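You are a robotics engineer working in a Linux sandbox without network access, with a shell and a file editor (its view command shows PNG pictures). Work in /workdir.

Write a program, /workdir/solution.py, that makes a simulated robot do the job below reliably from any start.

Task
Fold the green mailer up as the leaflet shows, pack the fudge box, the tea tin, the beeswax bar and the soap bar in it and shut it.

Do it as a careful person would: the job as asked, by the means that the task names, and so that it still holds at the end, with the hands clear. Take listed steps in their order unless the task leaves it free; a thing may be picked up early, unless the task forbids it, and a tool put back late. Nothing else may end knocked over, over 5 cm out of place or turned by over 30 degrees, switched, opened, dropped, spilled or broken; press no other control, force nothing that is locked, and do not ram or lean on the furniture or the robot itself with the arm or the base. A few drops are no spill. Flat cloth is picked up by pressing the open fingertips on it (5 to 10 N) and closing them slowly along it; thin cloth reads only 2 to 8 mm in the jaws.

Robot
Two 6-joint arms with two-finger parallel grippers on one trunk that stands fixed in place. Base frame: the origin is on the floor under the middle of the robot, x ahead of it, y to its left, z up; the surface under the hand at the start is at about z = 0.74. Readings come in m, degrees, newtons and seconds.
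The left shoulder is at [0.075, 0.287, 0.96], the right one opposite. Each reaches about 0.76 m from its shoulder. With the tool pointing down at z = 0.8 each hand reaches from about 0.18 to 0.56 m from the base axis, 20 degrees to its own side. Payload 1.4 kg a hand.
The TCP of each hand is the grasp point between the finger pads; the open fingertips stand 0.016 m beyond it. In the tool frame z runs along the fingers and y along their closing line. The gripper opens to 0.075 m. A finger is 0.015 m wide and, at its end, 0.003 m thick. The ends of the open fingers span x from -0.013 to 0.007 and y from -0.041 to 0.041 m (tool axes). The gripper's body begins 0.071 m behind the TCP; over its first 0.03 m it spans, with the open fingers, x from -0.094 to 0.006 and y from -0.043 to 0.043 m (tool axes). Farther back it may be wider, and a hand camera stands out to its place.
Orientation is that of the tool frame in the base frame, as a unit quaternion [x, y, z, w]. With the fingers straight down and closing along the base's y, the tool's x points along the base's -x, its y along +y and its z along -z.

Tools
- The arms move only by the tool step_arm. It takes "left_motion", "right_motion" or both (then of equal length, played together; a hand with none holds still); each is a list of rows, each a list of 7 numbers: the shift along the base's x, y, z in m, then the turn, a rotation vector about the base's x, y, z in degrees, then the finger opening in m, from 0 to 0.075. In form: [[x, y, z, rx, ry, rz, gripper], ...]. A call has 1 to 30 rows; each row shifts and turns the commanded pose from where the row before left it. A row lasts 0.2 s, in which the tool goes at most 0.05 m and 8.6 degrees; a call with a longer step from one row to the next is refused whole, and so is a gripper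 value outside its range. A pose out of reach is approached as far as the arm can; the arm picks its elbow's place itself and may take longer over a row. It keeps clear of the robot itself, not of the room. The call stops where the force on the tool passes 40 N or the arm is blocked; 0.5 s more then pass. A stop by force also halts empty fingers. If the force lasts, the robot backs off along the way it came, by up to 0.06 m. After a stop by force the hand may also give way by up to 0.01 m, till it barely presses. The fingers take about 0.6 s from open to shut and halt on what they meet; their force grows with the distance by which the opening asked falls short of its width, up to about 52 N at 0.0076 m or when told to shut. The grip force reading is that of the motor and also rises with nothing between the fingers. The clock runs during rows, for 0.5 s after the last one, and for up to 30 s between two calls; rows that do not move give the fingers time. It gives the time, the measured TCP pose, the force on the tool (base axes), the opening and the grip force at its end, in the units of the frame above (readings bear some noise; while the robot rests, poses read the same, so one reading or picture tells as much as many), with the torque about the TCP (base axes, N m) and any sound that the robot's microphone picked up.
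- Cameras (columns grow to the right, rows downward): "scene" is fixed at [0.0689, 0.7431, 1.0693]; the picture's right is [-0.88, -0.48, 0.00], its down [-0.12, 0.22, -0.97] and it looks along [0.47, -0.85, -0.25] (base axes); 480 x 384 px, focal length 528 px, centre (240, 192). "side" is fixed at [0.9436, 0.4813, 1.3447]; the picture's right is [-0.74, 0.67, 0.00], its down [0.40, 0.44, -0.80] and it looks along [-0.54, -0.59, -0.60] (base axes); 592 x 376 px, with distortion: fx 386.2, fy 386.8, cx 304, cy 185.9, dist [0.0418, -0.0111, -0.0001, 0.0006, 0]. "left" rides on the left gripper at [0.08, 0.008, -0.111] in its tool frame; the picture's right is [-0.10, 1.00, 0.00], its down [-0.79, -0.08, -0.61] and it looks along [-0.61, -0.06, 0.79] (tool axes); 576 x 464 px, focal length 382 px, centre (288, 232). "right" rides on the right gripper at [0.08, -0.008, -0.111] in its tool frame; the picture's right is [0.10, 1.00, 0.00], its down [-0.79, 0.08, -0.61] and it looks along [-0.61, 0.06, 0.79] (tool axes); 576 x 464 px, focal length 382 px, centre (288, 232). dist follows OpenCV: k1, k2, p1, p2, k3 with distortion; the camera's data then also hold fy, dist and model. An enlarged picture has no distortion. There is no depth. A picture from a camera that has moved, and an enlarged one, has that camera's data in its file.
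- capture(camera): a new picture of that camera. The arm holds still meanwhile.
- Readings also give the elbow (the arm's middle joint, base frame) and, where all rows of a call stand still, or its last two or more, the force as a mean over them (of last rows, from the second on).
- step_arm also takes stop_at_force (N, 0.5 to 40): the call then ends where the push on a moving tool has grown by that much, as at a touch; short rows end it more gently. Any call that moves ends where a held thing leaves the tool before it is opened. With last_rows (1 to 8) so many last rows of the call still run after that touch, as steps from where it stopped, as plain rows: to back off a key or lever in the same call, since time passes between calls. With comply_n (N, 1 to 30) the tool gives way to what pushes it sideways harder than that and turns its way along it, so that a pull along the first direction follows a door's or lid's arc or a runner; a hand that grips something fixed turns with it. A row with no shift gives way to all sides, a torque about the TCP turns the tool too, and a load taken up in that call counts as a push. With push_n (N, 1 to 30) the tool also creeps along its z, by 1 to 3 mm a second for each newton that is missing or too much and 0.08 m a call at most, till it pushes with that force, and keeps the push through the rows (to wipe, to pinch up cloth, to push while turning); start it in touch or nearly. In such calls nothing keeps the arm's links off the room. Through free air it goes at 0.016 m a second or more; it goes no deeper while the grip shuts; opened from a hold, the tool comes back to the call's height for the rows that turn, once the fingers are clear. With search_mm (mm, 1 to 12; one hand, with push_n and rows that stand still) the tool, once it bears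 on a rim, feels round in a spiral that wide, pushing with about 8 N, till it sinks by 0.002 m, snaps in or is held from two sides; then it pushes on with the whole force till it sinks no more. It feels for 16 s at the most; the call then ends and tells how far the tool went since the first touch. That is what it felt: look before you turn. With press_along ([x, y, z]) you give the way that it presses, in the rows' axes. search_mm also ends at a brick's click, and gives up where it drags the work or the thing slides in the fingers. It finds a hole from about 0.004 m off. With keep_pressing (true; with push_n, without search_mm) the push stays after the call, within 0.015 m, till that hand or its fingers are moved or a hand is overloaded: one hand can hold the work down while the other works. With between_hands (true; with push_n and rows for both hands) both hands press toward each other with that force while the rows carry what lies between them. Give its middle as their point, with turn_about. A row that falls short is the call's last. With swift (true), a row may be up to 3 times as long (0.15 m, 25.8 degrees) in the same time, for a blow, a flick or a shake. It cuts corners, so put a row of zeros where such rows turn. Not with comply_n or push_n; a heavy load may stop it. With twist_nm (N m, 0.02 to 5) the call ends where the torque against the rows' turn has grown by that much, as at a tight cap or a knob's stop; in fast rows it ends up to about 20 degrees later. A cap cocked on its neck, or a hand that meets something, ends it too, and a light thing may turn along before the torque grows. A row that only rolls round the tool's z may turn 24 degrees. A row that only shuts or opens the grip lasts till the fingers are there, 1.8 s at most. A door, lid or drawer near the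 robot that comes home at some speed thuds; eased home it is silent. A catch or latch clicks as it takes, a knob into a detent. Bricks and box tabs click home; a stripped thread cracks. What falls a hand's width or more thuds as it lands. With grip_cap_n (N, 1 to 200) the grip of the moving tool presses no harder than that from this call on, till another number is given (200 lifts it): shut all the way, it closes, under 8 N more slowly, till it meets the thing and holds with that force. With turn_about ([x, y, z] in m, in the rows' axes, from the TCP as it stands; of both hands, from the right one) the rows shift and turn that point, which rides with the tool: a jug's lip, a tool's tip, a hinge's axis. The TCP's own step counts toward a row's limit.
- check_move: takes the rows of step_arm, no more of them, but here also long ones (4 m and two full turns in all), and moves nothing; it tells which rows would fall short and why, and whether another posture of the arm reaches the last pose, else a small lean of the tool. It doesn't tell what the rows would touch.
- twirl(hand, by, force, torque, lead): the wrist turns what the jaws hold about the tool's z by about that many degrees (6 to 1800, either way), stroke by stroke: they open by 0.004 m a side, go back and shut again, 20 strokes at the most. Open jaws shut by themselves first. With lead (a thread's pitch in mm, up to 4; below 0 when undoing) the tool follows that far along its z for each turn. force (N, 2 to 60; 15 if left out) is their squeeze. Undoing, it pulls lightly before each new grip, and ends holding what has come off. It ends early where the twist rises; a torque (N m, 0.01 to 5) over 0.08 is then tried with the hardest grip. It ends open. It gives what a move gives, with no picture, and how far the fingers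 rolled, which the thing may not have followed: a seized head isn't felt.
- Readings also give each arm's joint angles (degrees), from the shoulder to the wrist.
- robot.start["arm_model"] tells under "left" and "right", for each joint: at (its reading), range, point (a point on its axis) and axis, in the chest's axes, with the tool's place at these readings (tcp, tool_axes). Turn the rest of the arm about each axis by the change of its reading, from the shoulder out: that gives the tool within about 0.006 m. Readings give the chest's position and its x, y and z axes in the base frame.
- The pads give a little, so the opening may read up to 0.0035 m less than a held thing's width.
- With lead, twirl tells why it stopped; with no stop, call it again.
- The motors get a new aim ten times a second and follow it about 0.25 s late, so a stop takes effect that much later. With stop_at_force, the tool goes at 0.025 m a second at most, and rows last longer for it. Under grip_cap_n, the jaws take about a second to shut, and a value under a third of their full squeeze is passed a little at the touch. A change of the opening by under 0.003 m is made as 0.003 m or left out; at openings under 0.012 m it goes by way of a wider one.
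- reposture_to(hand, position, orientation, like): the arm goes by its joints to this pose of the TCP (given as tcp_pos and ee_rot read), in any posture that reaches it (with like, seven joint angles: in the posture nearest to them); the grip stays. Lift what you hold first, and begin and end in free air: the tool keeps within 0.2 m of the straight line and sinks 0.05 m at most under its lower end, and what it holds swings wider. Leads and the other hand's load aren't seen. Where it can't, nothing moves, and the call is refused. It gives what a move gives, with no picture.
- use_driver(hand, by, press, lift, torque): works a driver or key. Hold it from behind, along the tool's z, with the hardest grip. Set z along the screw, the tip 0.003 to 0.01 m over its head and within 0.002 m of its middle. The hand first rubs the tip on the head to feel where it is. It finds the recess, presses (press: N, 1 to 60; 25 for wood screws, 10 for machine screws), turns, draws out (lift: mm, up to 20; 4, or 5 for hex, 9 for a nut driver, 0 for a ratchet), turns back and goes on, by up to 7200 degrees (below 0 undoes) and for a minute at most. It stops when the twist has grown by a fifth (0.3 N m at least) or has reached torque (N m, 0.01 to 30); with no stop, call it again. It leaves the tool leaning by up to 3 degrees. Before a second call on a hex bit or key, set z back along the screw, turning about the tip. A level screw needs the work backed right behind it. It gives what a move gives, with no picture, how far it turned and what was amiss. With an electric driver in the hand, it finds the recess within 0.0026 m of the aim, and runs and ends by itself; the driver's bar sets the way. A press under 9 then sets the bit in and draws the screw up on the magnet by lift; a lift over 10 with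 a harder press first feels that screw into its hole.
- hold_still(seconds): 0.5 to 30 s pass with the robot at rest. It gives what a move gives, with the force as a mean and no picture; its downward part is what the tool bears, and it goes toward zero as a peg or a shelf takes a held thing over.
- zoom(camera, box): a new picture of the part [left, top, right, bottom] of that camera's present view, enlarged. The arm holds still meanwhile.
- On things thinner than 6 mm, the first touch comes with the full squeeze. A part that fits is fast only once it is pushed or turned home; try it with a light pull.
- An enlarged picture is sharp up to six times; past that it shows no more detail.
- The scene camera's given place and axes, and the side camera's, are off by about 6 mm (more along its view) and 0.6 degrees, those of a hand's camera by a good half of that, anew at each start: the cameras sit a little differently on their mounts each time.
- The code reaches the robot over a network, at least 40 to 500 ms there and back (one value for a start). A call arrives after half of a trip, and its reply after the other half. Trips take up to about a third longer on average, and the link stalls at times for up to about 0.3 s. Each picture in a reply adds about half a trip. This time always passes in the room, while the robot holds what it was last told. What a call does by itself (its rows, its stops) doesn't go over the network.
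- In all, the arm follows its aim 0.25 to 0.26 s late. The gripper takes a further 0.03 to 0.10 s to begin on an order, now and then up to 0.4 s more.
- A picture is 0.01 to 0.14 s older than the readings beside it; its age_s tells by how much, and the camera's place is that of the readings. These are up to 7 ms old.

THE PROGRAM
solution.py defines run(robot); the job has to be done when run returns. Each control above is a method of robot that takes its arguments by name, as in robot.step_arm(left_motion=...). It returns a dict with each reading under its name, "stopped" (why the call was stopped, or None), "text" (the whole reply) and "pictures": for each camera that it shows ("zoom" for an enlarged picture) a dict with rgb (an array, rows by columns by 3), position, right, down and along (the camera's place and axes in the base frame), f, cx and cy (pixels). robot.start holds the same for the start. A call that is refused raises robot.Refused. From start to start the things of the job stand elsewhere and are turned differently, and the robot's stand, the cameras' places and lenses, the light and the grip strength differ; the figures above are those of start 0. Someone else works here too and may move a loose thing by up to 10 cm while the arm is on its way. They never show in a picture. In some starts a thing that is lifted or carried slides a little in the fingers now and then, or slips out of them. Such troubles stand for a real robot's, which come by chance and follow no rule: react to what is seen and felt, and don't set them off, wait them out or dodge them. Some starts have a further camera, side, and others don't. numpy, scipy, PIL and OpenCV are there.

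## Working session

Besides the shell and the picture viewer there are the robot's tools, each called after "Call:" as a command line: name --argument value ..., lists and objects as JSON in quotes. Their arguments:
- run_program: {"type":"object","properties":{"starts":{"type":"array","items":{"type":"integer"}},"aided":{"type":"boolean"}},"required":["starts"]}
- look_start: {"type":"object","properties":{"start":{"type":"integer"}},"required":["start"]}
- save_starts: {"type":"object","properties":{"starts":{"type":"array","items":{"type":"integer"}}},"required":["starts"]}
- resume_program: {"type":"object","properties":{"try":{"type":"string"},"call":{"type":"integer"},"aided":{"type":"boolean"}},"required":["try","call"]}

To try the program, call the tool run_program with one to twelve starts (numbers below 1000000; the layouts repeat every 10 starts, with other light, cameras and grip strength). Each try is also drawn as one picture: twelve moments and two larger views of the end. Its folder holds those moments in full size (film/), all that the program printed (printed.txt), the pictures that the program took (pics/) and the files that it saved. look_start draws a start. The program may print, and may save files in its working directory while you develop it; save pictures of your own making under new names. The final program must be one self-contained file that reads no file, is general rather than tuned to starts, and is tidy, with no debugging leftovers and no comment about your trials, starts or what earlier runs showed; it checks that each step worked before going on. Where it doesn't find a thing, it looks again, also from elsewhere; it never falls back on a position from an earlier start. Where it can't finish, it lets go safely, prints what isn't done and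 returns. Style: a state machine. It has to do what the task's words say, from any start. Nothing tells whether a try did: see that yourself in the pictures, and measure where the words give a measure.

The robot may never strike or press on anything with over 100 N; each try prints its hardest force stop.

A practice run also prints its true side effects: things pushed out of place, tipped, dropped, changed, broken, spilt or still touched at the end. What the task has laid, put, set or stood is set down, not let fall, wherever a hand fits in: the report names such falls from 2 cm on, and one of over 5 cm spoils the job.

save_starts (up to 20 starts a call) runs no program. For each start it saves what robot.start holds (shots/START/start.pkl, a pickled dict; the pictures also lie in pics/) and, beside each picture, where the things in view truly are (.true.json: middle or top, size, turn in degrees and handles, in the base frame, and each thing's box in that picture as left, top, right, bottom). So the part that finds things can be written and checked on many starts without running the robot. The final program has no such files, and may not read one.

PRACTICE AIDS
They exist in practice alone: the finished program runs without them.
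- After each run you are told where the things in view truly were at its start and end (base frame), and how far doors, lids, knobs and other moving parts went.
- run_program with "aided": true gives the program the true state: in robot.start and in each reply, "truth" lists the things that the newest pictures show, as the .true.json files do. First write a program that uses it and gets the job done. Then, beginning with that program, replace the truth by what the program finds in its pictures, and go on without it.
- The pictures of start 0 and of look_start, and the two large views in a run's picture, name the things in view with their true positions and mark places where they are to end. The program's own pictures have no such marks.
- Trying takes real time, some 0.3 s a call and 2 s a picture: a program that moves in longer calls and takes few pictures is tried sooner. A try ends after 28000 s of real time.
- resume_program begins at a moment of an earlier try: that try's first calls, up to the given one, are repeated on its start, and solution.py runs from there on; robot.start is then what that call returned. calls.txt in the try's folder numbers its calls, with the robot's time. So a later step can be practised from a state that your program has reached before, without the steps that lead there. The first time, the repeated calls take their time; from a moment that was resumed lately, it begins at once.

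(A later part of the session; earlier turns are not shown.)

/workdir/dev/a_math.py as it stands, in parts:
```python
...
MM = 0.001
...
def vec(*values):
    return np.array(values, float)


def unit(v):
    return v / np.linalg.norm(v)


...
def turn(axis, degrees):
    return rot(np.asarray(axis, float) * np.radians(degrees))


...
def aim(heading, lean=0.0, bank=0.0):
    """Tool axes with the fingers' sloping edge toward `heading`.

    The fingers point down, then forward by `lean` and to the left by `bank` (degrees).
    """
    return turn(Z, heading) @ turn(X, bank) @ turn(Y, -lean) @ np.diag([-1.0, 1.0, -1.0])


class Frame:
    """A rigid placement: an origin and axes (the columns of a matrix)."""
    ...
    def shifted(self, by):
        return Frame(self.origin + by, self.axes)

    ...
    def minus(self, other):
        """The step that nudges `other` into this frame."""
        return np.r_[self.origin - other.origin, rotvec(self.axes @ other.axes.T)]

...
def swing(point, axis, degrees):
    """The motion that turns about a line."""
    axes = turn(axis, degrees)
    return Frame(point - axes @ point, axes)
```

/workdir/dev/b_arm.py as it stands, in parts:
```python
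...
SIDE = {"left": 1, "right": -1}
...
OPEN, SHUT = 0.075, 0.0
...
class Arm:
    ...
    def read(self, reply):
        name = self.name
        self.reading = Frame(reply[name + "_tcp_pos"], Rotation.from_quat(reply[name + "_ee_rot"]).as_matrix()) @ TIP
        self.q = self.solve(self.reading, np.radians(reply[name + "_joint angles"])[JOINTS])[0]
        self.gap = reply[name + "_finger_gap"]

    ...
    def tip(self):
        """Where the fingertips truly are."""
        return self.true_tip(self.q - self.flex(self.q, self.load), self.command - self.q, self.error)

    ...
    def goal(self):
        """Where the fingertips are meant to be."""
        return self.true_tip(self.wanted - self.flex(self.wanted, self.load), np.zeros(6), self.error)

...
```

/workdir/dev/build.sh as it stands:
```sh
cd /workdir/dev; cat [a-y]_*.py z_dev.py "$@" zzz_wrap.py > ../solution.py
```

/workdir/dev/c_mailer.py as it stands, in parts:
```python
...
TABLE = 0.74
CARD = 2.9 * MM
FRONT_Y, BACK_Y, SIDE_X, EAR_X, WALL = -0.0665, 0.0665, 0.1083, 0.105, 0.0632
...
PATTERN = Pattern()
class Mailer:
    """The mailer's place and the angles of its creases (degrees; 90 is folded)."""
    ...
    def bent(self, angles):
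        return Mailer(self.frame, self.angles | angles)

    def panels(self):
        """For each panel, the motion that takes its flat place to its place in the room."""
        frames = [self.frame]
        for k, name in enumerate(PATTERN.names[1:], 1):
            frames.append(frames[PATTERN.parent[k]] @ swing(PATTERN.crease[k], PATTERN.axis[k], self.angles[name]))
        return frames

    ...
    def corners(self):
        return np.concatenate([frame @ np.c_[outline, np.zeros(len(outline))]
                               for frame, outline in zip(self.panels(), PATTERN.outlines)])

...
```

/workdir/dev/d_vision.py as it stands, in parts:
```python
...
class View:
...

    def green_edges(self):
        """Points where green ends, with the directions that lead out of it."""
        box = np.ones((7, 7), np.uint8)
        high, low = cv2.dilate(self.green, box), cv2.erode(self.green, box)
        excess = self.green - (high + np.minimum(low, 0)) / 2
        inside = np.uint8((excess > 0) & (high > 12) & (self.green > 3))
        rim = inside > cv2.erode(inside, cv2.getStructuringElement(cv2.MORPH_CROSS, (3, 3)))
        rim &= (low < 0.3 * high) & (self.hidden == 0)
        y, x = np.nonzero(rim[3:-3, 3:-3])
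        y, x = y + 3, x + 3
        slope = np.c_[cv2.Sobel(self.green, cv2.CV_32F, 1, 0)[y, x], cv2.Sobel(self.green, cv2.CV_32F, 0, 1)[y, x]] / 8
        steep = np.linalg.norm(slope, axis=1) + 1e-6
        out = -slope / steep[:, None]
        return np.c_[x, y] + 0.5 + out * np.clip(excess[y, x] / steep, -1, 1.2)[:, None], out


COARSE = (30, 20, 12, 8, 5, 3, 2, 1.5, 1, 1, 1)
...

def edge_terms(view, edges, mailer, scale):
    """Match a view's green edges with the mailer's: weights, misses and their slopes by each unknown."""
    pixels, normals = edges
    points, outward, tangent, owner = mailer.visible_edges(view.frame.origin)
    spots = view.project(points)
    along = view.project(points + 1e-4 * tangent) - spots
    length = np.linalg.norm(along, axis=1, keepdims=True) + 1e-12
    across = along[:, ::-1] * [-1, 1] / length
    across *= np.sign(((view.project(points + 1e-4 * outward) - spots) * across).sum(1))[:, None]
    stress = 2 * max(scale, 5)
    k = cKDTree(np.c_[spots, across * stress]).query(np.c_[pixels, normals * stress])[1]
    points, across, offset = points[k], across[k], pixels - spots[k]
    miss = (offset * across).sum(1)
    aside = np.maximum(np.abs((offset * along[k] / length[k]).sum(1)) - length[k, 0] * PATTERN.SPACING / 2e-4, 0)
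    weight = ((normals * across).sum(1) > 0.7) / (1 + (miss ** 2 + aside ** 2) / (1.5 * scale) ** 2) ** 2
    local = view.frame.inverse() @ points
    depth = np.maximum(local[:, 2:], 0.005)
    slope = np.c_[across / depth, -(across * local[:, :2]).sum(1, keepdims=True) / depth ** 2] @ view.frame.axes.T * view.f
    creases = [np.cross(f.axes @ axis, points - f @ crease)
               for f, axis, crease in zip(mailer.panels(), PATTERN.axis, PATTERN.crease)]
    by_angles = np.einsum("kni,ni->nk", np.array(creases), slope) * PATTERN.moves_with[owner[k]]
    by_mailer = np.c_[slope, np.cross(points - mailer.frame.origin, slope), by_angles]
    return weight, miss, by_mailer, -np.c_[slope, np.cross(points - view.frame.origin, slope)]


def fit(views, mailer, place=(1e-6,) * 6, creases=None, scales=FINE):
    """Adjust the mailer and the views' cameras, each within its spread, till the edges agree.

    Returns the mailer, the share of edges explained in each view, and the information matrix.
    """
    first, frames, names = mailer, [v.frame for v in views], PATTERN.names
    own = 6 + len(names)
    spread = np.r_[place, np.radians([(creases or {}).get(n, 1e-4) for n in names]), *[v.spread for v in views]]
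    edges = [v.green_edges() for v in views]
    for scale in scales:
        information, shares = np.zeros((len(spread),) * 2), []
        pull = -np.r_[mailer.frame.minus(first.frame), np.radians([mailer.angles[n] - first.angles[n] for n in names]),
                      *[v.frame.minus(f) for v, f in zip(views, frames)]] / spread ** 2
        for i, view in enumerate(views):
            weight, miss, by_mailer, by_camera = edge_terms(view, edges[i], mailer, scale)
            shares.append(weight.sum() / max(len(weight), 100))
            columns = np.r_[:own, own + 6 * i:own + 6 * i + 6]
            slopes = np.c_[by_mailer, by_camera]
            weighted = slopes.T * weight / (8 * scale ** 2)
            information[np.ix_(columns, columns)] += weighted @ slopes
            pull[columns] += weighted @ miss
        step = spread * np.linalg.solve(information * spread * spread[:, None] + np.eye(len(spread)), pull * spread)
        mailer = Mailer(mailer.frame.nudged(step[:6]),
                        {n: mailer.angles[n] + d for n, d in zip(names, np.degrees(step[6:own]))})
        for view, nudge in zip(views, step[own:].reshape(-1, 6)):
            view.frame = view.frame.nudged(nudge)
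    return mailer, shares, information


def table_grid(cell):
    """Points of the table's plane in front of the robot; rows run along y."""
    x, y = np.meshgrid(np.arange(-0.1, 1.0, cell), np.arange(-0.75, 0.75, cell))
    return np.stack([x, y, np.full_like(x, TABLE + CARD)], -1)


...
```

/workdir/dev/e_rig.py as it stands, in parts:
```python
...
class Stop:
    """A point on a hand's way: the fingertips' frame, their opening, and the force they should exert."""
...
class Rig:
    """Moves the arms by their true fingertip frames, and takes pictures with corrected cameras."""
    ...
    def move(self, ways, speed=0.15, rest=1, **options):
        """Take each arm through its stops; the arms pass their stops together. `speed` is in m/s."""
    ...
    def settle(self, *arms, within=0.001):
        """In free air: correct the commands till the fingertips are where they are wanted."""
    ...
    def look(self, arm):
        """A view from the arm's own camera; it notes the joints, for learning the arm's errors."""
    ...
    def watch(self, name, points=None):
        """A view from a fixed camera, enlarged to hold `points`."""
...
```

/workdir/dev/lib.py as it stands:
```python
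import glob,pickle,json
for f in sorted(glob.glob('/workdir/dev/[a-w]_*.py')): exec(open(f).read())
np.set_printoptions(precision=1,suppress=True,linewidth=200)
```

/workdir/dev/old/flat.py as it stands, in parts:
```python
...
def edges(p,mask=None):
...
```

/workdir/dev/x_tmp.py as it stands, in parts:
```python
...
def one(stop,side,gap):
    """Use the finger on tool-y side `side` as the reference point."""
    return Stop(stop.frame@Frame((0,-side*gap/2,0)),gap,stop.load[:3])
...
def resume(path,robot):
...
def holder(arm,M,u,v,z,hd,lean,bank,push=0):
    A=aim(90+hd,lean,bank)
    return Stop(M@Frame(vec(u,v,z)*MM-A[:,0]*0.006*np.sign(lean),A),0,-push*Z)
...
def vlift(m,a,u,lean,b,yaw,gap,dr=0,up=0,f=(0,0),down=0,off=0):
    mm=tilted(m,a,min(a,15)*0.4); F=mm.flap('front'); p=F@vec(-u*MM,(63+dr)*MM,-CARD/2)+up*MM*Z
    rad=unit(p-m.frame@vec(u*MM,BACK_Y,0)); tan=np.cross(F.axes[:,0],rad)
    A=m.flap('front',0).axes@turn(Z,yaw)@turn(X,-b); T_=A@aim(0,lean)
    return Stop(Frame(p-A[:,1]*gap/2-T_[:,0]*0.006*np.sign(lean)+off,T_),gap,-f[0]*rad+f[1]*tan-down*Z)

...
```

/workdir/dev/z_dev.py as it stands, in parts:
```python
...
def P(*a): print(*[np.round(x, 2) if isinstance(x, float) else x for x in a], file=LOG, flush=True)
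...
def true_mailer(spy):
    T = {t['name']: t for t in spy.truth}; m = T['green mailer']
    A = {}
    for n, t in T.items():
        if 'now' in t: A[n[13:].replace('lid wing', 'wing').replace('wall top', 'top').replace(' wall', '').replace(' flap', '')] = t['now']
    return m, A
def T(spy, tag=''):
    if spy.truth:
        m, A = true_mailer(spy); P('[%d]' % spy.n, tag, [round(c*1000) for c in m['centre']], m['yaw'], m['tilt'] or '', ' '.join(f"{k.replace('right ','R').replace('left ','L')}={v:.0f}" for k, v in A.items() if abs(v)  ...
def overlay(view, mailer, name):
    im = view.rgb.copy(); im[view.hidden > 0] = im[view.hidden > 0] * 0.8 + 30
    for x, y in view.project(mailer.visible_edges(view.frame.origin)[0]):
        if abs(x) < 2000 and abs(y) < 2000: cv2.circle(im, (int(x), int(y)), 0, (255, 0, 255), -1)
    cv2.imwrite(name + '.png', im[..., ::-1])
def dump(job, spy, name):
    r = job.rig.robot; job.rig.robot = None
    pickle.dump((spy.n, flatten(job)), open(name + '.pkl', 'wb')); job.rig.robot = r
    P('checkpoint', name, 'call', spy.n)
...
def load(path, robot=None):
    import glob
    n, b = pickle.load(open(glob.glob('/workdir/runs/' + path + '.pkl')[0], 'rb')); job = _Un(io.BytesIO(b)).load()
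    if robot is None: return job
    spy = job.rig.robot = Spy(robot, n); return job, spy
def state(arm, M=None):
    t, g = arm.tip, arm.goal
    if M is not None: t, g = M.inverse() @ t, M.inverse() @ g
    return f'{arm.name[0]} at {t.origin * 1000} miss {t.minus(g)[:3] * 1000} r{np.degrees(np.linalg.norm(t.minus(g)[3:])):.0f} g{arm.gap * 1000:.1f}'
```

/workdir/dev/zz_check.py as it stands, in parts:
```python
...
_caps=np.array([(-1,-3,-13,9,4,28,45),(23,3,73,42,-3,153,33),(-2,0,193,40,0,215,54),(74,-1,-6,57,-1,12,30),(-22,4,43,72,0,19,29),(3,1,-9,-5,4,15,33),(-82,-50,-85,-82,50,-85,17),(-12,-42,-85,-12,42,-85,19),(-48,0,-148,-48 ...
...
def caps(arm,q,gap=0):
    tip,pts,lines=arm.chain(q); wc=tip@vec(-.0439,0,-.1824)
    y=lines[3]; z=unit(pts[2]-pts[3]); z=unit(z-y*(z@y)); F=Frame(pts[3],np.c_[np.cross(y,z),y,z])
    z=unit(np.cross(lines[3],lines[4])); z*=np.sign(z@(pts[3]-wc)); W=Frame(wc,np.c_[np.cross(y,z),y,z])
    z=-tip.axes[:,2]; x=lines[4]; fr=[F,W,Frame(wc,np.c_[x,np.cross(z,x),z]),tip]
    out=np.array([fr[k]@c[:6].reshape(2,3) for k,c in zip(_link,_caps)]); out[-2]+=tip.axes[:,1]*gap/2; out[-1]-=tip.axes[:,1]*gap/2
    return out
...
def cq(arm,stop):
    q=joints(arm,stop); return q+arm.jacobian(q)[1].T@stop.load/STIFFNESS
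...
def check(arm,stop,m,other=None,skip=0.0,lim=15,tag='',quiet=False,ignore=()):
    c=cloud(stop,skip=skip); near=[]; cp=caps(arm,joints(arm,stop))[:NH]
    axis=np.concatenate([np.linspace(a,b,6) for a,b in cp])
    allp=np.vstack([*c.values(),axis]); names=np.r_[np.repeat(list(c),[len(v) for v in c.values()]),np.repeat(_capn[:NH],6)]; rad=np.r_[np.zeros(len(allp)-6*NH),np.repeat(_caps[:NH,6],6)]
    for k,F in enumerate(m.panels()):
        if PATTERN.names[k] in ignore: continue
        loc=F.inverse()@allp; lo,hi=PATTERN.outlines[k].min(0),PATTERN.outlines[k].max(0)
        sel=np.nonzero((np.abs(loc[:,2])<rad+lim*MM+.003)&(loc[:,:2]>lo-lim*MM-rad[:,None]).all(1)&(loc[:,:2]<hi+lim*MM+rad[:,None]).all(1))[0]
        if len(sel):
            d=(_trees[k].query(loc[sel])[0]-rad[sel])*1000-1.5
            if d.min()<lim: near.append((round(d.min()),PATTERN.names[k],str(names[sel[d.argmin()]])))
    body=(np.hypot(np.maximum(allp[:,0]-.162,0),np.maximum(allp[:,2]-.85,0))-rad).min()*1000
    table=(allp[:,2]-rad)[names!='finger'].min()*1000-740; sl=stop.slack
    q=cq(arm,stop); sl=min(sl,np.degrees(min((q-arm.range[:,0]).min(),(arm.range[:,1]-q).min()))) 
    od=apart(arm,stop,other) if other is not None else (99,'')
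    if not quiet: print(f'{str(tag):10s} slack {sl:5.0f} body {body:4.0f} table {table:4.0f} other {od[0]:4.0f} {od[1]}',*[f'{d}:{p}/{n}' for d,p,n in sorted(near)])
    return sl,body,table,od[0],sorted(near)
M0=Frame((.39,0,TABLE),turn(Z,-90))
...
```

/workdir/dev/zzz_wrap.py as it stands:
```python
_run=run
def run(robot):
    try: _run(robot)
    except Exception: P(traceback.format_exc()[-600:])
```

```bash
cd /workdir/dev; python3 - <<'E'
s=open('d_vision.py').read()
s=s.replace('''    def green_edges(self):
''','''    @cached_property
    def green_edges(self):
''').replace("edges = [v.green_edges() for v in views]\n    ","").replace("def edge_terms(view, edges, mailer, scale):","def edge_terms(view, mailer, scale):").replace("pixels, normals = edges\n","pixels, normals = view.green_edges\n").replace("edge_terms(view, edges[i], mailer, scale)","edge_terms(view, mailer, scale)")
s=s.replace('''def table_grid(cell):''','''def refit(views, mailer, doubts=(), rocking=False):
    """Fit the mailer anew, trying several angles for the creases in doubt; also the share of edges explained."""
    frames = [view.frame for view in views]
    place = (0.015, 0.015, 0.01, 0.1, 0.02, 0.1) if rocking else (0.015, 0.015, 0.0005, 0.003, 0.003, 0.1)
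    creases = {name: 15 if name in doubts else 4 for name in PATTERN.names[1:]}

    def attempt(guess):
        for view, frame in zip(views, frames):
            view.frame = frame
        found, shares, _ = fit(views, guess, place, creases, COARSE)
        return found, np.mean(shares)

    best = attempt(mailer)
    for name in doubts:
        others = [attempt(best[0].bent({name: mailer.angles[name] + step})) for step in (-50, -25, 25)]
        best = max(best, *others, key=lambda result: result[1])
    return attempt(best[0])


def table_grid(cell):''')
open('d_vision.py','w').write(s)
s=open('a_math.py').read()
s='from functools import cached_property\n\n'+s
open('a_math.py','w').write(s)
s=open('c_mailer.py').read()
s=s.replace('''    def panels(self):''','''    def rocked(self, degrees):
        """With the floor tilted up about the back crease by that much, where the back wall stays as it lies."""
        now = np.degrees(np.arcsin(-self.frame.axes[2, 1]))
        hinge, axes = self.frame @ vec(0, BACK_Y, 0), turn(Z, self.frame.yaw)
        level = Frame(vec(*hinge[:2], TABLE) - axes @ vec(0, BACK_Y, 0), axes)
        return Mailer(level @ swing(vec(0, BACK_Y, CARD / 2), X, -degrees), self.angles)

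    def panels(self):''').replace("        now = np.degrees(np.arcsin(-self.frame.axes[2, 1]))\n","").replace(", where the back wall stays as it lies","")
open('c_mailer.py','w').write(s)
E
cat > h_fold.py <<'E'


# ---------------------------------------------------------------- folding
# Poses are given in mm and degrees for the right hand, and are mirrored for the left one.

def posed(mailer, arm, x, y, z, heading, lean, bank):
    """A fingertip frame in the mailer's frame; heading 0 is toward the lid."""
    s = -arm.side
    return mailer.frame @ Frame(vec(s * x, y, z) * MM, aim(90 + s * heading, lean, s * bank))


def by_finger(frame, side, gap):
    """The frame that puts the finger on tool side `side` where `frame` is."""
    return frame @ Frame((0, -side * gap / 2, 0))


def pinching(mailer, name, angle, along, out, lean, grip, moment=0.0, down=0.0):
    """A pinch on a flap that stands at `angle`; it turns the flap with `moment` and presses its crease down."""
    flap = mailer.flap(name, angle)
    frame, axis = flap @ Frame((along * MM, out * MM, 0), turn(X, -90) @ aim(0, lean)), flap.axes[:, 0]
    lever = flap.origin - frame.origin
    return Stop(frame, grip, -down * Z, moment * axis + np.cross(lever - axis * (lever @ axis), -down * Z))


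def raised(stop, height):
    return Stop(stop.frame.shifted(height * Z), stop.grip)


class Folder:
    """The hands' work on the mailer, and what is known of its state."""

    def __init__(self, rig, mailer):
        self.rig, self.mailer = rig, mailer

    def lookout(self, arm):
        return Stop(Frame((0.33, arm.side * 0.27, 0.975), aim(-arm.side * 70, 14)), OPEN)

    def observe(self, doubts=(), cameras=SIDE, rocking=False):
        rig = self.rig
        views = [rig.look(rig.arms[name]) if name in SIDE else rig.watch(name, self.mailer.corners()) for name in cameras]
        self.mailer, share = refit(views, self.mailer, doubts, rocking)
        return share

    def survey(self, doubts=(), rocking=False):
        self.rig.move({arm: self.lookout(arm) for arm in self.rig.arms.values()}, 0.25, rest=2)
        return self.observe(doubts, rocking=rocking)

    def hold(self, arm, x, y, heading, lean, bank, force=25, over=0.07):
        """Press the mailer on the table with the shut fingertips."""
        frame = posed(self.mailer.rocked(0), arm, x, y, 3, heading, lean, bank) @ Frame((-0.006 * np.sign(lean), 0, 0))
        spot = Stop(frame, SHUT)
        self.rig.move({arm: [raised(spot, over), raised(spot, 0.01)]}, 0.2)
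        self.rig.settle(arm, within=0.003)
        self.rig.move({arm: [Stop(frame, SHUT, -3 * Z), Stop(frame, SHUT, -force * Z)]}, 0.08)

    def let_go(self, arm, height=0.07):
        spot = Stop(arm.goal)
        self.rig.move({arm: [spot, raised(spot, 0.01), raised(spot, height)]}, 0.15, rest=0)

    def lift_front(self):
        """Hold the back wall and swing the floor up by the front edge: that leaves the edge and the lid in the air."""
        rig, arm, mailer = self.rig, self.rig.right, self.mailer.rocked(0)
        hinge, outward, bias = mailer.frame @ vec(0.062, BACK_Y, 0), -mailer.frame.axes[:, 1], np.zeros(3)

        def edge(angle, off=0.0, inward=0.0, lift=0.0, down=0.0):
            flap = mailer.rocked(angle).bent({"front": 0.4 * min(angle, 15)}).flap("front")
            point = flap @ vec(-0.062, WALL + off, -CARD / 2)
            radial = unit(point - hinge)
            axes = mailer.flap("front", 0).axes @ turn(X, min(1.2 * angle, 14) - 3.5) @ aim(0)
            force = -inward * radial + lift * np.cross(flap.axes[:, 0], radial) - down * Z
            return Stop(by_finger(Frame(point + bias, axes), 1, OPEN), OPEN, force)

        self.hold(rig.left, 50, 102, 90, 35, 0)
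        rig.move({arm: [raised(edge(0, 0.007), height) for height in (0.07, 0.02, 0.008)]}, 0.2, rest=3)
        rig.settle(arm, within=0.002)
        rig.move({arm: edge(0, 0.006, down=2)}, 0.03)
        bias = (arm.tip.origin - arm.goal.origin) * Z
        rig.move({arm: [edge(0, -0.002, down=1.5), edge(0, 0, 5, down=2), edge(0, 0, 5, down=15), edge(0, 0, 8, down=15)]}, 0.06)
        rig.move({arm: [edge(angle, 0, 8, 2.4 * min(1, angle / 14)) for angle in (0, 5, 10, 15, 20, 25, 30, 36)]}, 0.1)
        rig.move({arm: [edge(30, 0, 8, 1.2), edge(25, 0, 8, 1.2), edge(19, 0, 5), edge(18), edge(18, 0.012)]}, 0.08)
        self.mailer = mailer.rocked(10).bent({"back": 10})

    def fold_front(self, most=130):
        rig, arm = self.rig, self.rig.right
        mailer = self.mailer.rocked(0)

        def pinch(angle, out, grip, moment=0.0, down=0.0):
            return pinching(mailer, "front", angle, -65, out, 33, grip, moment, down)

        rig.move({arm: pinch(55, 85, 0.05)}, 0.15, rest=2)
        self.observe((), ("right", "scene"), rocking=True)
        mailer = self.mailer.rocked(0)
        rig.move({arm: pinch(55, 85, 0.05)}, 0.15)
        rig.settle(arm, within=0.002)
        rig.move({arm: [pinch(55, 60, 0.05), pinch(55, 27, 0.05), pinch(55, 27, 0.025)]}, 0.08)
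        rig.move({arm: pinch(55, 27, SHUT, 0.3, 5)}, 0.08, rest=3)
        self.let_go(rig.left)
        rig.move({rig.left: self.lookout(rig.left)}, 0.25)
        rig.move({arm: [pinch(angle, 27, SHUT, min(0.8, angle / 120), 15) for angle in np.linspace(55, most, 7)]}, 0.1, rest=2)
        rest = most - 46
        rig.move({arm: [pinch(rest + 25, 27, SHUT, 0.45, 12), pinch(rest + 10, 27, SHUT, 0.2, 7), pinch(rest, 27, SHUT, 0, 2)]}, 0.1)
        rig.move({arm: pinch(rest, 27, 0.04)}, 0.1, rest=3)
        rig.move({arm: [pinch(rest, 90, 0.04), raised(pinch(rest, 90, 0.04), 0.06)]}, 0.15, rest=0)
        self.mailer = mailer.rocked(8).bent({"front": rest})
E
cat >> z_dev.py <<'E'
VERB=[True]
_move=Rig.move
def _logged(rig, ways, *a, **k):
    _move(rig, ways, *a, **k); spy=rig.robot
    if VERB[0] and getattr(spy,'folder',None):
        M=spy.folder.mailer.rocked(0).frame
        T(spy,' ; '.join(state(a,M)+(f" P {M.axes.T@a.push}" if a.load.any() else '') for a in ways))
Rig.move=_logged
_refit=refit
def refit(views,mailer,*a,**k):
    t0=time.process_time(); m,sh=_refit(views,mailer,*a,**k); spy=SPY[0]
    A=true_mailer(spy)[1] if spy.truth else {}
    P('see',m.frame.origin*1000,f'{m.frame.yaw:.1f} tilt {np.degrees(np.arccos(m.frame.axes[2,2])):.1f} sh {sh:.2f}',' '.join(f"{k.replace('right ','R').replace('left ','L')}={v:.0f}"+(f"({A[k]:.0f})" if k in A else '') for k,v in m.angles.items() if abs(v)>2.5 or abs(A.get(k,0))>2.5),f'{time.process_time()-t0:.1f}s')
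    for i,v in enumerate(views): overlay(v,m,f'o_{spy.n}_{i}')
    return m,sh
SPY=[None]
def begin(path,robot):
    job,spy,rig,L,R,go=resume(path,robot); SPY[0]=spy
    if not hasattr(job,'folder'): job.folder=Folder(rig,job.mailer)
    spy.folder=job.folder
    return job,spy,rig,L,R,job.folder
E
cat > e6.py <<'E'
def run(robot):
    job,spy,rig,L,R,f=begin('020*/cal',robot)
    f.lift_front(); f.fold_front(); f.survey(('front',),True)
    dump(job,spy,'f')
E
sh build.sh e6.py; cat > /tmp/c3.py <<'E'
exec(open('/workdir/dev/zz_check.py').read())
m=Mailer(M0)
a=vlift(m,20,62,0,3.5-14,0,.075,f=(8,2))
mailer=m; angle=20
flap = mailer.rocked(angle).bent({"front": 0.4 * min(angle, 15)}).flap("front")
point = flap @ vec(-0.062, WALL, -CARD / 2)
axes = mailer.flap("front", 0).axes @ turn(X, min(1.2 * angle, 14) - 3.5) @ aim(0)
print(by_finger(Frame(point, axes), 1, OPEN).minus(a.frame)*1000)
print(holder(L,M0,-50,102,3,-90,35,0).frame.minus(posed(m,L,50,102,3,90,35,0)@Frame((-.006,0,0)))*1000)
E
python3 /tmp/c3.py
```

```text
[-0.2 -0.   0.1  0.   0.   0. ]
[0. 0. 0. 0. 0. 0.]
```

Call:
resume_program --try "020_start0" --call 107 --aided true

```text
start 0: the program ran to its end; ended at 256 s after 19 calls; force stops 0; side effects: gift mailer front is still touched; picture: runs/041_start0/film.png
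truly, at the start (base frame, m): green mailer middle [0.453, 0.0, 0.741], turned -147.0 degrees; fudge box middle [0.4, 0.282, 0.749], turned -10.0 degrees; green mailer inside top [0.455, -0.003, 0.743], turned -147.0 degrees; tea tin middle [0.587, 0.245, 0.749], turned 179.0 degrees; beeswax bar middle [0.386, -0.454, 0.748], turned -100.0 degrees; soap bar middle [0.293, -0.324, 0.749], turned 179.0 degrees; green mailer right back ear middle [0.393, -0.154, 0.741], turned to 0.0 degrees (shut 90.0, open 0.0); green mailer right lid wing middle [0.459, -0.23, 0.741], turned to 0.0 degrees (shut 90.0, open 0.0); green mailer right inner wall middle [0.278, -0.114, 0.741], turned to 0.0 degrees (shut 90.0, open 0.0); green mailer right wall top middle [0.306, -0.095, 0.741], turned to 0.0 degrees (shut 90.0, open 0.0); green mailer right front ear middle [0.287, 0.007, 0.741], turned to -0.0 degrees (shut 90.0, open 0.0); green mailer right outer wall middle [0.335, -0.076, 0.741], turned to 0.0 degrees (shut 90.0, open 0.0); green mailer front wall middle [0.399, 0.082, 0.741], turned to 0.0 degrees (shut 90.0, open 0.0); green mailer back wall middle [0.506, -0.082, 0.741], turned to -0.0 degrees (shut 90.0, open 0.0); green mailer lid middle [0.559, -0.162, 0.741], turned to 0.0 degrees (shut 90.0, open 0.0); green mailer tuck flap middle [0.61, -0.24, 0.741], turned to -0.0 degrees (shut 90.0, open 0.0)
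truly, at the end (base frame, m): green mailer middle [0.389, -0.032, 0.742], turned -88.0 degrees; fudge box middle [0.4, 0.282, 0.749], turned -10.0 degrees; green mailer inside top [0.393, -0.032, 0.743], turned -88.0 degrees; tea tin middle [0.587, 0.245, 0.749], turned 179.0 degrees; beeswax bar middle [0.386, -0.454, 0.748], turned -100.0 degrees; soap bar middle [0.289, -0.339, 0.749], turned 159.0 degrees; green mailer right front ear middle [0.296, -0.17, 0.742], turned to 0.0 degrees (shut 90.0, open 0.0); green mailer front wall middle [0.291, -0.035, 0.741], turned to -0.0 degrees (shut 90.0, open 0.0); green mailer right outer wall middle [0.393, -0.172, 0.742], turned to 0.6 degrees (shut 90.0, open 0.0); green mailer right wall top middle [0.394, -0.207, 0.742], turned to -0.0 degrees (shut 90.0, open 0.0); green mailer right inner wall middle [0.395, -0.241, 0.743], turned to 0.0 degrees (shut 90.0, open 0.0); green mailer right back ear middle [0.489, -0.164, 0.743], turned to 1.2 degrees (shut 90.0, open 0.0); green mailer back wall middle [0.487, -0.029, 0.742], turned to 1.3 degrees (shut 90.0, open 0.0); green mailer left front ear middle [0.288, 0.1, 0.742], turned to 0.1 degrees (shut 90.0, open 0.0); green mailer left outer wall middle [0.385, 0.108, 0.742], turned to 0.6 degrees (shut 90.0, open 0.0); green mailer left inner wall middle [0.383, 0.177, 0.743], turned to 0.0 degrees (shut 90.0, open 0.0)
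truly, parts that move: green mailer right back ear turns from 90 (shut) to 0 (open) degrees: 0 at the start, 0 to 1.4 on the way, 1.2 at the end; green mailer right lid wing turns from 90 (shut) to 0 (open) degrees: 0 at the start, 0 to 0 on the way, 0 at the end; green mailer right inner wall turns from 90 (shut) to 0 (open) degrees: 0 at the start, 0 to 0 on the way, 0 at the end; green mailer right wall top turns from 90 (shut) to 0 (open) degrees: 0 at the start, 0 to 0 on the way, -0 at the end; green mailer right front ear turns from 90 (shut) to 0 (open) degrees: -0 at the start, -0 to -0 on the way, 0 at the end; green mailer right outer wall turns from 90 (shut) to 0 (open) degrees: 0 at the start, 0 to 1.9 on the way, 0.6 at the end; green mailer front wall turns from 90 (shut) to 0 (open) degrees: 0 at the start, 0 to 5.9 on the way, -0 at the end; green mailer back wall turns from 90 (shut) to 0 (open) degrees: -0 at the start, -0 to 35.5 on the way, 1.3 at the end
```

```bash
/workdir/log | cut -c1-220
```

```text
/workdir/runs/041_start0
[108] l at [-45.9 103.1  18.4] miss [-0.8  1.1  2.1] r1 g0.0 [383, -28, 742] -91.0  
[109] l at [-46.   97.3   5.9] miss [-0.7 -3.8 -0.2] r1 g0.0 P [  0.4  -0.1 -25. ] [383, -28, 742] -91.0  
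[110] r at [  65.1 -101.3   11.1] miss [ 3.  -2.   0.9] r0 g75.0 [383, -28, 742] -91.0  
[113] r at [ 61.1 -97.4   4.8] miss [-1.   0.9  2.6] r0 g75.0 P [-0.1  0.3 -3.5] [383, -28, 742] -91.0  
[114] r at [ 63.3 -94.    4.7] miss [ 1.5 -2.  -0.2] r1 g75.0 P [ -0.2   8.6 -14.8] [383, -28, 742] -91.0  
[115] r at [ 70.3 -46.7 117.2] miss [8.2 5.5 0.6] r2 g75.0 P [-1.8  6.4 -2.5] [402, -32, 781] -88.0 36 back=36 front=6 Louter=2 Router=2
[116] r at [ 62.  -91.1  69.3] miss [-0.1  1.4  1.8] r0 g75.0 [390, -32, 752] -88.0 9 back=9 Louter=2 Router=2
[117] r at [  62.2 -111.3   75.7] miss [-2.8  4.   4.7] r1 g50.0 [390, -32, 752] -88.0 9 back=9 Louter=2 Router=2
see [390.5 -28.2 750.1] -88.3 tilt 9.0 sh 0.71 back=9(9) Rfront ear=-3(0) 0.2s
[120] r at [  60.7 -112.2   76.6] miss [-4.4  3.2  5.6] r0 g50.0 [390, -32, 752] -88.0 9 back=9 Louter=2 Router=2
[122] r at [ 62.  -78.3  24.3] miss [-3.1  3.7  0.9] r1 g25.0 [389, -32, 744] -88.0 3 back=2
[123] r at [ 68.8 -89.9  11.9] miss [  3.7  -7.8 -11.6] r4 g0.0 P [ 3.8 -5.1  8.6] [389, -32, 742] -88.0  
[124] l at [-48.4  98.5  79.4] miss [-2.5  1.1  3.3] r0 g0.0 [389, -32, 742] -88.0  
[125] l at [-301.6  -51.4  234.7] miss [-1.7 -0.5 -0.3] r0 g74.8 [389, -32, 741] -88.0  
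   [126] right hand out of reach, approached as far as the arm can: row 2 (row 2: the arm would meet the robot's body; short by 0.004 m and 1.0 degrees)
0.8, angle / 120), 15) for angle in np.linspace(55, most, 7)]}, 0.1, rest=2)
    ~~~~~~~~^^^^^^^^^^^^^^^^^^^^^^^^^^^^^^^^^^^^^^^^^^^^^^^^^^^^^^^^^^^^^^^^^^^^^^^^^^^^^^^^^^^^^^^^^^^^^^^^^^^^^^^^^^^^^^^
  File "solution.py", line 1176, in _logged
    _move(rig, ways, *a, **k); spy=rig.robot
    ~~~~~^^^^^^^^^^^^^^^^^^^^
  File "solution.py", line 674, in move
    self.send(rows, **options)
    ~~~~~~~~~^^^^^^^^^^^^^^^^^
  File "solution.py", line 644, in send
    raise Trouble(f"the arm stopped short: {reply['stopped'] or 'out of reach'}")
<run_path>.Trouble: the arm stopped short: out of reach
```

```bash
cd /workdir/dev; python3 - <<'E'
s=open('zz_check.py').read()
s=s.replace("    table=(allp","    cc=caps(arm,cq(arm,stop),stop.grip or 0); ax=np.concatenate([np.linspace(a,b,6) for a,b in cc]); body=min(body,(np.hypot(np.maximum(ax[:,0]-.162,0),np.maximum(ax[:,2]-.85,0))-np.repeat(_caps[:,6],6)).min()*1000)\n    table=(allp")
open('zz_check.py','w').write(s)
s=open('h_fold.py').read()
a=s.index("        rig.move({arm: pinch(55, 85, 0.05)}, 0.15, rest=2)"); b=s.index("        rest = most - 46")
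s=s[:a]+'''        def beside(height):
            axes = pinch(70, 0, OPEN).frame.axes
            return Stop(by_finger(Frame(mailer.frame @ vec(0.065, FRONT_Y - WALL - 0.011, height), axes), 1, OPEN), OPEN)

        rig.move({arm: beside(0.06)}, 0.15, rest=2)
        self.observe((), ("right", "scene"), rocking=True)
        mailer = self.mailer.rocked(0)
        rig.move({arm: [beside(0.04), beside(0.012)]}, 0.1)
        rig.settle(arm, within=0.002)
        rig.move({arm: [pinch(62, 30, 0.06), pinch(62, 30, 0.025)]}, 0.08)
        rig.move({arm: pinch(62, 30, SHUT, 0.35, 5)}, 0.08, rest=3)
        self.let_go(rig.left)
        rig.move({rig.left: self.lookout(rig.left)}, 0.25)
        rig.move({arm: [pinch(angle, 30, SHUT, min(0.8, angle / 120), min(16, angle / 6)) for angle in np.linspace(70, most, 6)]}, 0.1, rest=2)
'''+s[b:].replace(", 27,",", 30,")
open('h_fold.py','w').write(s)
E
cat > /tmp/c2.py <<'E'
exec(open('/workdir/dev/zz_check.py').read())
for x0 in (.38,.39):
  M=Frame((x0,0,TABLE),turn(Z,-90)); m=Mailer(M,{'back':10}); print(x0)
  for th,r,g,mo,d in ((55,27,0,.46,15),(62,30,.06,0,0),(62,30,0,.35,5),(70,30,0,.58,11.6),(130,30,0,.8,16)):
        mm=m.bent({'front':th}); check(R,pinching(mm,'front',th,-65,r,33,g,mo,d),mm,None,ignore=('front',),tag=f'{th} {r}')
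  axes=pinching(m,'front',70,-65,0,33,0).frame.axes
  check(R,Stop(by_finger(Frame(m.frame @ vec(0.065, FRONT_Y - WALL - 0.011, .012), axes), 1, OPEN), OPEN),m.rocked(9),tag='beside')
E
python3 /tmp/c2.py; sh build.sh e6.py
```

```text
0.38
55 27      slack    11 body  -19 table   39 other   99  9:right front ear/finger
62 30      slack    18 body   22 table   48 other   99 
62 30      slack    17 body    3 table   48 other   99  11:right front ear/finger
70 30      slack    22 body   -0 table   55 other   99  11:right front ear/finger
130 30     slack    22 body  167 table   36 other   99  11:right front ear/finger
beside     slack    19 body   10 table   50 other   99  10:front/finger 12:floor/finger
0.39
55 27      slack    13 body  -17 table   39 other   99  9:right front ear/finger
62 30      slack    20 body   32 table   48 other   99 
62 30      slack    19 body   13 table   48 other   99  11:right front ear/finger
70 30      slack    24 body    9 table   55 other   99  11:right front ear/finger
130 30     slack    19 body  177 table   36 other   99  11:right front ear/finger
beside     slack    21 body   20 table   50 other   99  10:front/finger 12:floor/finger
```

Call:
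resume_program --try "020_start0" --call 107 --aided true

```text
start 0: the program ran to its end; ended at 266 s after 23 calls; force stops 0; side effects: none; picture: runs/042_start0/film.png
truly, at the start (base frame, m): green mailer middle [0.453, 0.0, 0.741], turned -147.0 degrees; fudge box middle [0.4, 0.282, 0.749], turned -10.0 degrees; green mailer inside top [0.455, -0.003, 0.743], turned -147.0 degrees; tea tin middle [0.587, 0.245, 0.749], turned 179.0 degrees; beeswax bar middle [0.386, -0.454, 0.748], turned -100.0 degrees; soap bar middle [0.293, -0.324, 0.749], turned 179.0 degrees; green mailer right back ear middle [0.393, -0.154, 0.741], turned to 0.0 degrees (shut 90.0, open 0.0); green mailer right lid wing middle [0.459, -0.23, 0.741], turned to 0.0 degrees (shut 90.0, open 0.0); green mailer right inner wall middle [0.278, -0.114, 0.741], turned to 0.0 degrees (shut 90.0, open 0.0); green mailer right wall top middle [0.306, -0.095, 0.741], turned to 0.0 degrees (shut 90.0, open 0.0); green mailer right front ear middle [0.287, 0.007, 0.741], turned to -0.0 degrees (shut 90.0, open 0.0); green mailer right outer wall middle [0.335, -0.076, 0.741], turned to 0.0 degrees (shut 90.0, open 0.0); green mailer front wall middle [0.399, 0.082, 0.741], turned to 0.0 degrees (shut 90.0, open 0.0); green mailer back wall middle [0.506, -0.082, 0.741], turned to -0.0 degrees (shut 90.0, open 0.0); green mailer lid middle [0.559, -0.162, 0.741], turned to 0.0 degrees (shut 90.0, open 0.0); green mailer tuck flap middle [0.61, -0.24, 0.741], turned to -0.0 degrees (shut 90.0, open 0.0)
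truly, at the end (base frame, m): green mailer middle [0.385, -0.038, 0.752], turned -89.0 degrees; fudge box middle [0.4, 0.282, 0.749], turned -10.0 degrees; green mailer inside top [0.389, -0.038, 0.753], turned -89.0 degrees; tea tin middle [0.587, 0.245, 0.749], turned 179.0 degrees; beeswax bar middle [0.386, -0.454, 0.748], turned -100.0 degrees; soap bar middle [0.289, -0.339, 0.749], turned 159.0 degrees; green mailer right front ear middle [0.314, -0.174, 0.792], turned to 0.2 degrees (shut 90.0, open 0.0); green mailer right inner wall middle [0.389, -0.247, 0.754], turned to 0.2 degrees (shut 90.0, open 0.0); green mailer right wall top middle [0.388, -0.213, 0.753], turned to 0.4 degrees (shut 90.0, open 0.0); green mailer right outer wall middle [0.388, -0.178, 0.753], turned to 0.7 degrees (shut 90.0, open 0.0); green mailer left inner wall middle [0.38, 0.171, 0.752], turned to -0.2 degrees (shut 90.0, open 0.0); green mailer left front ear middle [0.308, 0.095, 0.792], turned to 0.1 degrees (shut 90.0, open 0.0); green mailer left wall top middle [0.381, 0.137, 0.753], turned to -0.3 degrees (shut 90.0, open 0.0); green mailer left outer wall middle [0.382, 0.102, 0.752], turned to 0.1 degrees (shut 90.0, open 0.0); green mailer front wall middle [0.311, -0.04, 0.793], turned to 65.3 degrees (shut 90.0, open 0.0); green mailer right back ear middle [0.483, -0.171, 0.743], turned to 1.3 degrees (shut 90.0, open 0.0)
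truly, parts that move: green mailer right back ear turns from 90 (shut) to 0 (open) degrees: 0 at the start, 0 to 1.4 on the way, 1.3 at the end; green mailer right lid wing turns from 90 (shut) to 0 (open) degrees: 0 at the start, 0 to 0 on the way, 0 at the end; green mailer right inner wall turns from 90 (shut) to 0 (open) degrees: 0 at the start, 0 to 0.2 on the way, 0.2 at the end; green mailer right wall top turns from 90 (shut) to 0 (open) degrees: 0 at the start, 0 to 0.4 on the way, 0.4 at the end; green mailer right front ear turns from 90 (shut) to 0 (open) degrees: -0 at the start, -0 to 0.2 on the way, 0.2 at the end; green mailer right outer wall turns from 90 (shut) to 0 (open) degrees: 0 at the start, 0 to 1.9 on the way, 0.7 at the end; green mailer front wall turns from 90 (shut) to 0 (open) degrees: 0 at the start, 0 to 122.5 on the way, 65.3 at the end; green mailer back wall turns from 90 (shut) to 0 (open) degrees: -0 at the start, -0 to 35.6 on the way, 9.9 at the end
```

```bash
/workdir/log | cut -c1-220 | tail -n +8
```

```text
[115] r at [ 59.9 -94.3  67.4] miss [-2.2 -1.8 -0.2] r0 g75.0 [390, -33, 752] -88.0 9 back=9 Louter=2 Router=2
[116] r at [  62.5 -105.1   76.1] miss [-2.6  0.5  3.4] r1 g75.0 [390, -33, 752] -88.0 9 back=9 Louter=2 Router=2
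see [390.7 -28.2 749.6] -88.2 tilt 9.0 sh 0.77 back=9(9) 0.2s
[119] r at [  65.5 -106.5   24. ] miss [ 0.4 -0.9 -0.7] r0 g75.0 [390, -33, 752] -88.0 9 back=9 Louter=2 Router=2
[120] r at [ 65.5 -87.5  23.1] miss [ 0.5 -6.8 -4.7] r2 g26.0 [389, -33, 749] -88.0 6 back=6 front=28
[121] r at [ 62.  -79.1  28.9] miss [-3.1  1.5  1. ] r1 g7.6 P [ 1.9 -2.7 -0.9] [389, -33, 746] -88.0 4 back=4 front=50
[122] l at [-46.6 100.1  79. ] miss [-0.8  2.8  2.8] r0 g0.0 [381, -41, 742] -89.0  front=56 back=8
[123] l at [-300.4  -55.5  235.5] miss [-0.5 -4.9  0.5] r0 g74.5 [380, -41, 742] -89.0  front=57 back=8
[124] r at [ 76.4 -41.4  12.8] miss [ 11.3   5.8 -11.6] r6 g2.9 P [ -3.8  -1.3 -12.8] [413, -42, 742] -89.0 1 front=122 back=10
[125] r at [ 73.5 -74.8  27. ] miss [ 8.5 -5.  -4.2] r3 g2.1 P [-2.4  0.6 -3.2] [384, -39, 755] -89.0 7 front=79 Router=2 back=10
[126] r at [ 68.  -70.9  29.9] miss [ 2.9 -1.1 -1.3] r1 g40.1 [384, -38, 751] -89.0 8 front=65 back=9
[127] r at [ 69.5 -73.1 149.6] miss [ 4.4  2.9 -1.3] r1 g40.1 [385, -38, 752] -89.0 9 front=65 back=10
[128] l at [-300.5  -54.5  236.3] miss [-0.6 -4.1  1.3] r0 g74.5 ; r at [240.1 -67.7 232.4] miss [ 0.3 -0.5 -2.5] r0 g75.0 [385, -38, 752] -89.0 9 front=65
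see [387.3 -34.3 752.4] -88.9 tilt 9.2 sh 0.71 front=65(65) back=10 0.4s
checkpoint f call 130
```

```bash
cut -c1-200 /workdir/runs/040_start0/log.txt; cat /workdir/runs/040_start0/printed.txt | head
```

```text
[164]  r at [  43.9 -102.1   84.8] miss [-1.2 -1.3 -0. ] r0 g39.9 F [-0.  -1.2 -3.3] P [-0.2 -0.2  0.1] [403, -54, 750] -88.0 8 front=62 back=12
[165]  r at [ 45.2 -81.1  33.7] miss [ 0.1 -0.9 -0.2] r0 g39.9 F [ 0.4  0.7 -1.7] P [-0.1 -0.6  0.5] [403, -54, 750] -88.0 8 front=62 back=12
[167] 5 r at [ 44.8 -59.1  25.6] miss [ 1.4 -9.1 -1.9] r2 g2.1 F [  1.3   1.8 -12.8] P [  0.5   1.1 -12.4] [393, -56, 741] -88.0  front=107 back=11
[168]   held [393, -56, 741] -88.0  front=107 back=11
[170]   rest r at [ 47.  -77.3  31. ] miss [ 3.7 -4.2 -2.8] r1 g40.1 F [-0.7 -2.6  2.4] P [-0.2  0.5 -0.5] [396, -56, 752] -88.0 9 front=62 back=11
[171]   later [396, -56, 752] -88.0 9 front=62 back=11
[173] 10 r at [ 44.8 -61.1  16. ] miss [  7.3 -27.  -11.5] r6 g2.1 F [-2.2  3.9 -7.1] P [ 1.4  4.  -6.7] [378, -63, 741] -89.0  front=111 back=11
[174]   held [378, -63, 741] -89.0  front=111 back=11
[176]   rest r at [ 45.  -70.6  35.4] miss [ 5.6 -2.8  0.8] r1 g40.1 F [ 1.5 -2.   1.1] P [-1.5  1.9 -4.4] [393, -60, 754] -88.0 10 front=65 back=10
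[177]   later [393, -60, 754] -88.0 10 front=65 back=10
[179] 20 r at [ 38.6 -62.7  14.1] miss [  7.7 -26.1 -13.4] r5 g2.1 F [-1.6  4.5 -7. ] P [ 1.4  3.6 -5.5] [380, -69, 741] -88.0  front=110 back=10
[180]   held [380, -69, 741] -88.0  front=110 back=10
[182]   rest r at [ 39.8 -70.2  31.8] miss [ 5.4 -6.1 -3.8] r2 g40.1 F [ 0.1 -0.6  2.8] P [-0.7  0.1  0.3] [393, -65, 752] -88.0 9 front=65 back=10
[183]   later [393, -65, 752] -88.0 9 front=65 back=10
[185] 40 r at [ 35.2 -63.3  13.1] miss [  9.5 -24.9 -14.4] r5 g2.1 F [-1.3  4.6 -6.2] P [ 1.   3.4 -5.1] [382, -74, 741] -88.0  front=110 back=8
[187]   held [382, -74, 741] -88.0  front=110 back=8
[189]   rest r at [ 34.7 -65.2  34.5] miss [ 4.4 -0.7 -1.5] r1 g40.1 F [ 0.7 -2.8  1.7] P [-0.5 -0.3  0. ] [396, -69, 752] -88.0 9 front=65 back=10
[190]   later [396, -69, 752] -88.0 9 front=65 back=10
[192] 60 r at [ 32.7 -63.4  14.6] miss [  6.1 -18.  -12.9] r3 g2.1 F [-1.9  5.1 -7. ] P [ 1.3  2.4 -6. ] [389, -73, 741] -88.0  front=109 back=8
[194]   held [389, -73, 741] -88.0  front=109 back=8
[196]   rest r at [ 34.4 -68.   34.9] miss [ 5.3 -2.  -1.5] r1 g40.1 F [ 0.5 -0.9  1.7] P [-0.9  0.3 -0.7] [400, -70, 752] -88.0 9 front=65 back=10
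[197]   later [400, -70, 752] -88.0 9 front=65 back=10
[198]  r at [ 29.3 -66.8  89.6] miss [ 1.2 -2.2 -1.8] r0 g30.0 F [0.7 1.5 1.4] P [-0.1 -0.1  0.4] [401, -71, 756] -88.0 12 front=65 back=12
see [401.7 -68.2 755.5] -88.5 tilt 11.2 [0.44, 0.55] floor=-4 front=85(65) back=12 0.1s
[201]    true [401, -71, 755] -88.0 12 front=65
checkpoint f call 201
```

```bash
cd /workdir/dev; cat > e6.py <<'E'
def run(robot):
    job,spy,rig,L,R,f=begin('042*/f',robot)
    m=f.mailer=f.mailer.rocked(0)
    f.hold(L,45,25,90,30,0)
    def push(th,r=48,off=0,F=0):
        fl=m.flap('front',th); A=pinching(m,'front',np.interp(th,[65,100,130],[52,70,90]),0,0,15,0).frame.axes
        return Stop(Frame(fl@vec(-.06,r*MM,-.0045-off*MM),A),0,F*fl.axes[:,2])
    rig.move({R:[raised(push(65,48,20),.06),push(65,48,15)]},.2); rig.settle(R,within=.003)
    last=65
    for top in (100,125,145,165):
        rig.move({R:[push(th,F=min(14,(th-60)*.3)) for th in np.linspace(last,top,6)]},.1,rest=3)
        rig.move({R:[push(th,F=min(14,(th-80)*.2)) for th in np.linspace(top,90,3)]+[push(65,48,12)]},.1,rest=3)
    rig.move({R:raised(push(65,48,20),.06)},.2)
    f.let_go(L)
E
sh build.sh e6.py
```

```text
(no output)
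```

Call:
resume_program --try "042_start0" --call 130 --aided true

```text
start 0: the program ran to its end; ended at 273 s after 4 calls; force stops 1, the hardest at 40 N; side effects: gift mailer is still touched; picture: runs/043_start0/film.png
truly, at the start (base frame, m): green mailer middle [0.453, 0.0, 0.741], turned -147.0 degrees; fudge box middle [0.4, 0.282, 0.749], turned -10.0 degrees; green mailer inside top [0.455, -0.003, 0.743], turned -147.0 degrees; tea tin middle [0.587, 0.245, 0.749], turned 179.0 degrees; beeswax bar middle [0.386, -0.454, 0.748], turned -100.0 degrees; soap bar middle [0.293, -0.324, 0.749], turned 179.0 degrees; green mailer right back ear middle [0.393, -0.154, 0.741], turned to 0.0 degrees (shut 90.0, open 0.0); green mailer right lid wing middle [0.459, -0.23, 0.741], turned to 0.0 degrees (shut 90.0, open 0.0); green mailer right inner wall middle [0.278, -0.114, 0.741], turned to 0.0 degrees (shut 90.0, open 0.0); green mailer right wall top middle [0.306, -0.095, 0.741], turned to 0.0 degrees (shut 90.0, open 0.0); green mailer right front ear middle [0.287, 0.007, 0.741], turned to -0.0 degrees (shut 90.0, open 0.0); green mailer right outer wall middle [0.335, -0.076, 0.741], turned to 0.0 degrees (shut 90.0, open 0.0); green mailer front wall middle [0.399, 0.082, 0.741], turned to 0.0 degrees (shut 90.0, open 0.0); green mailer back wall middle [0.506, -0.082, 0.741], turned to -0.0 degrees (shut 90.0, open 0.0); green mailer lid middle [0.559, -0.162, 0.741], turned to 0.0 degrees (shut 90.0, open 0.0); green mailer tuck flap middle [0.61, -0.24, 0.741], turned to -0.0 degrees (shut 90.0, open 0.0)
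truly, at the end (base frame, m): green mailer middle [0.383, -0.038, 0.743], turned -89.0 degrees; fudge box middle [0.4, 0.282, 0.749], turned -10.0 degrees; green mailer inside top [0.387, -0.038, 0.744], turned -89.0 degrees; tea tin middle [0.587, 0.245, 0.749], turned 179.0 degrees; beeswax bar middle [0.386, -0.454, 0.748], turned -100.0 degrees; soap bar middle [0.289, -0.339, 0.749], turned 159.0 degrees; green mailer back wall middle [0.481, -0.036, 0.747], turned to 10.6 degrees (shut 90.0, open 0.0); green mailer left outer wall middle [0.38, 0.102, 0.743], turned to 0.8 degrees (shut 90.0, open 0.0); green mailer left back ear middle [0.477, 0.099, 0.747], turned to 0.0 degrees (shut 90.0, open 0.0); green mailer front wall middle [0.304, -0.04, 0.772], turned to 64.9 degrees (shut 90.0, open 0.0); green mailer left wall top middle [0.38, 0.137, 0.743], turned to -0.0 degrees (shut 90.0, open 0.0); green mailer left front ear middle [0.302, 0.095, 0.771], turned to 0.1 degrees (shut 90.0, open 0.0); green mailer left inner wall middle [0.379, 0.171, 0.744], turned to 0.0 degrees (shut 90.0, open 0.0); green mailer lid middle [0.576, -0.034, 0.762], turned to -0.7 degrees (shut 90.0, open 0.0); green mailer left lid wing middle [0.575, 0.087, 0.763], turned to 0.1 degrees (shut 90.0, open 0.0); green mailer right outer wall middle [0.386, -0.178, 0.743], turned to 0.6 degrees (shut 90.0, open 0.0)
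truly, parts that move: green mailer right back ear turns from 90 (shut) to 0 (open) degrees: 0 at the start, 0 to 1.4 on the way, 1.3 at the end; green mailer right lid wing turns from 90 (shut) to 0 (open) degrees: 0 at the start, 0 to 0 on the way, 0 at the end; green mailer right inner wall turns from 90 (shut) to 0 (open) degrees: 0 at the start, 0 to 0.2 on the way, 0.2 at the end; green mailer right wall top turns from 90 (shut) to 0 (open) degrees: 0 at the start, 0 to 0.4 on the way, 0.4 at the end; green mailer right front ear turns from 90 (shut) to 0 (open) degrees: -0 at the start, -0 to 0.2 on the way, 0.2 at the end; green mailer right outer wall turns from 90 (shut) to 0 (open) degrees: 0 at the start, 0 to 1.9 on the way, 0.6 at the end; green mailer front wall turns from 90 (shut) to 0 (open) degrees: 0 at the start, 0 to 122.5 on the way, 64.9 at the end; green mailer back wall turns from 90 (shut) to 0 (open) degrees: -0 at the start, -0 to 35.6 on the way, 10.6 at the end
```

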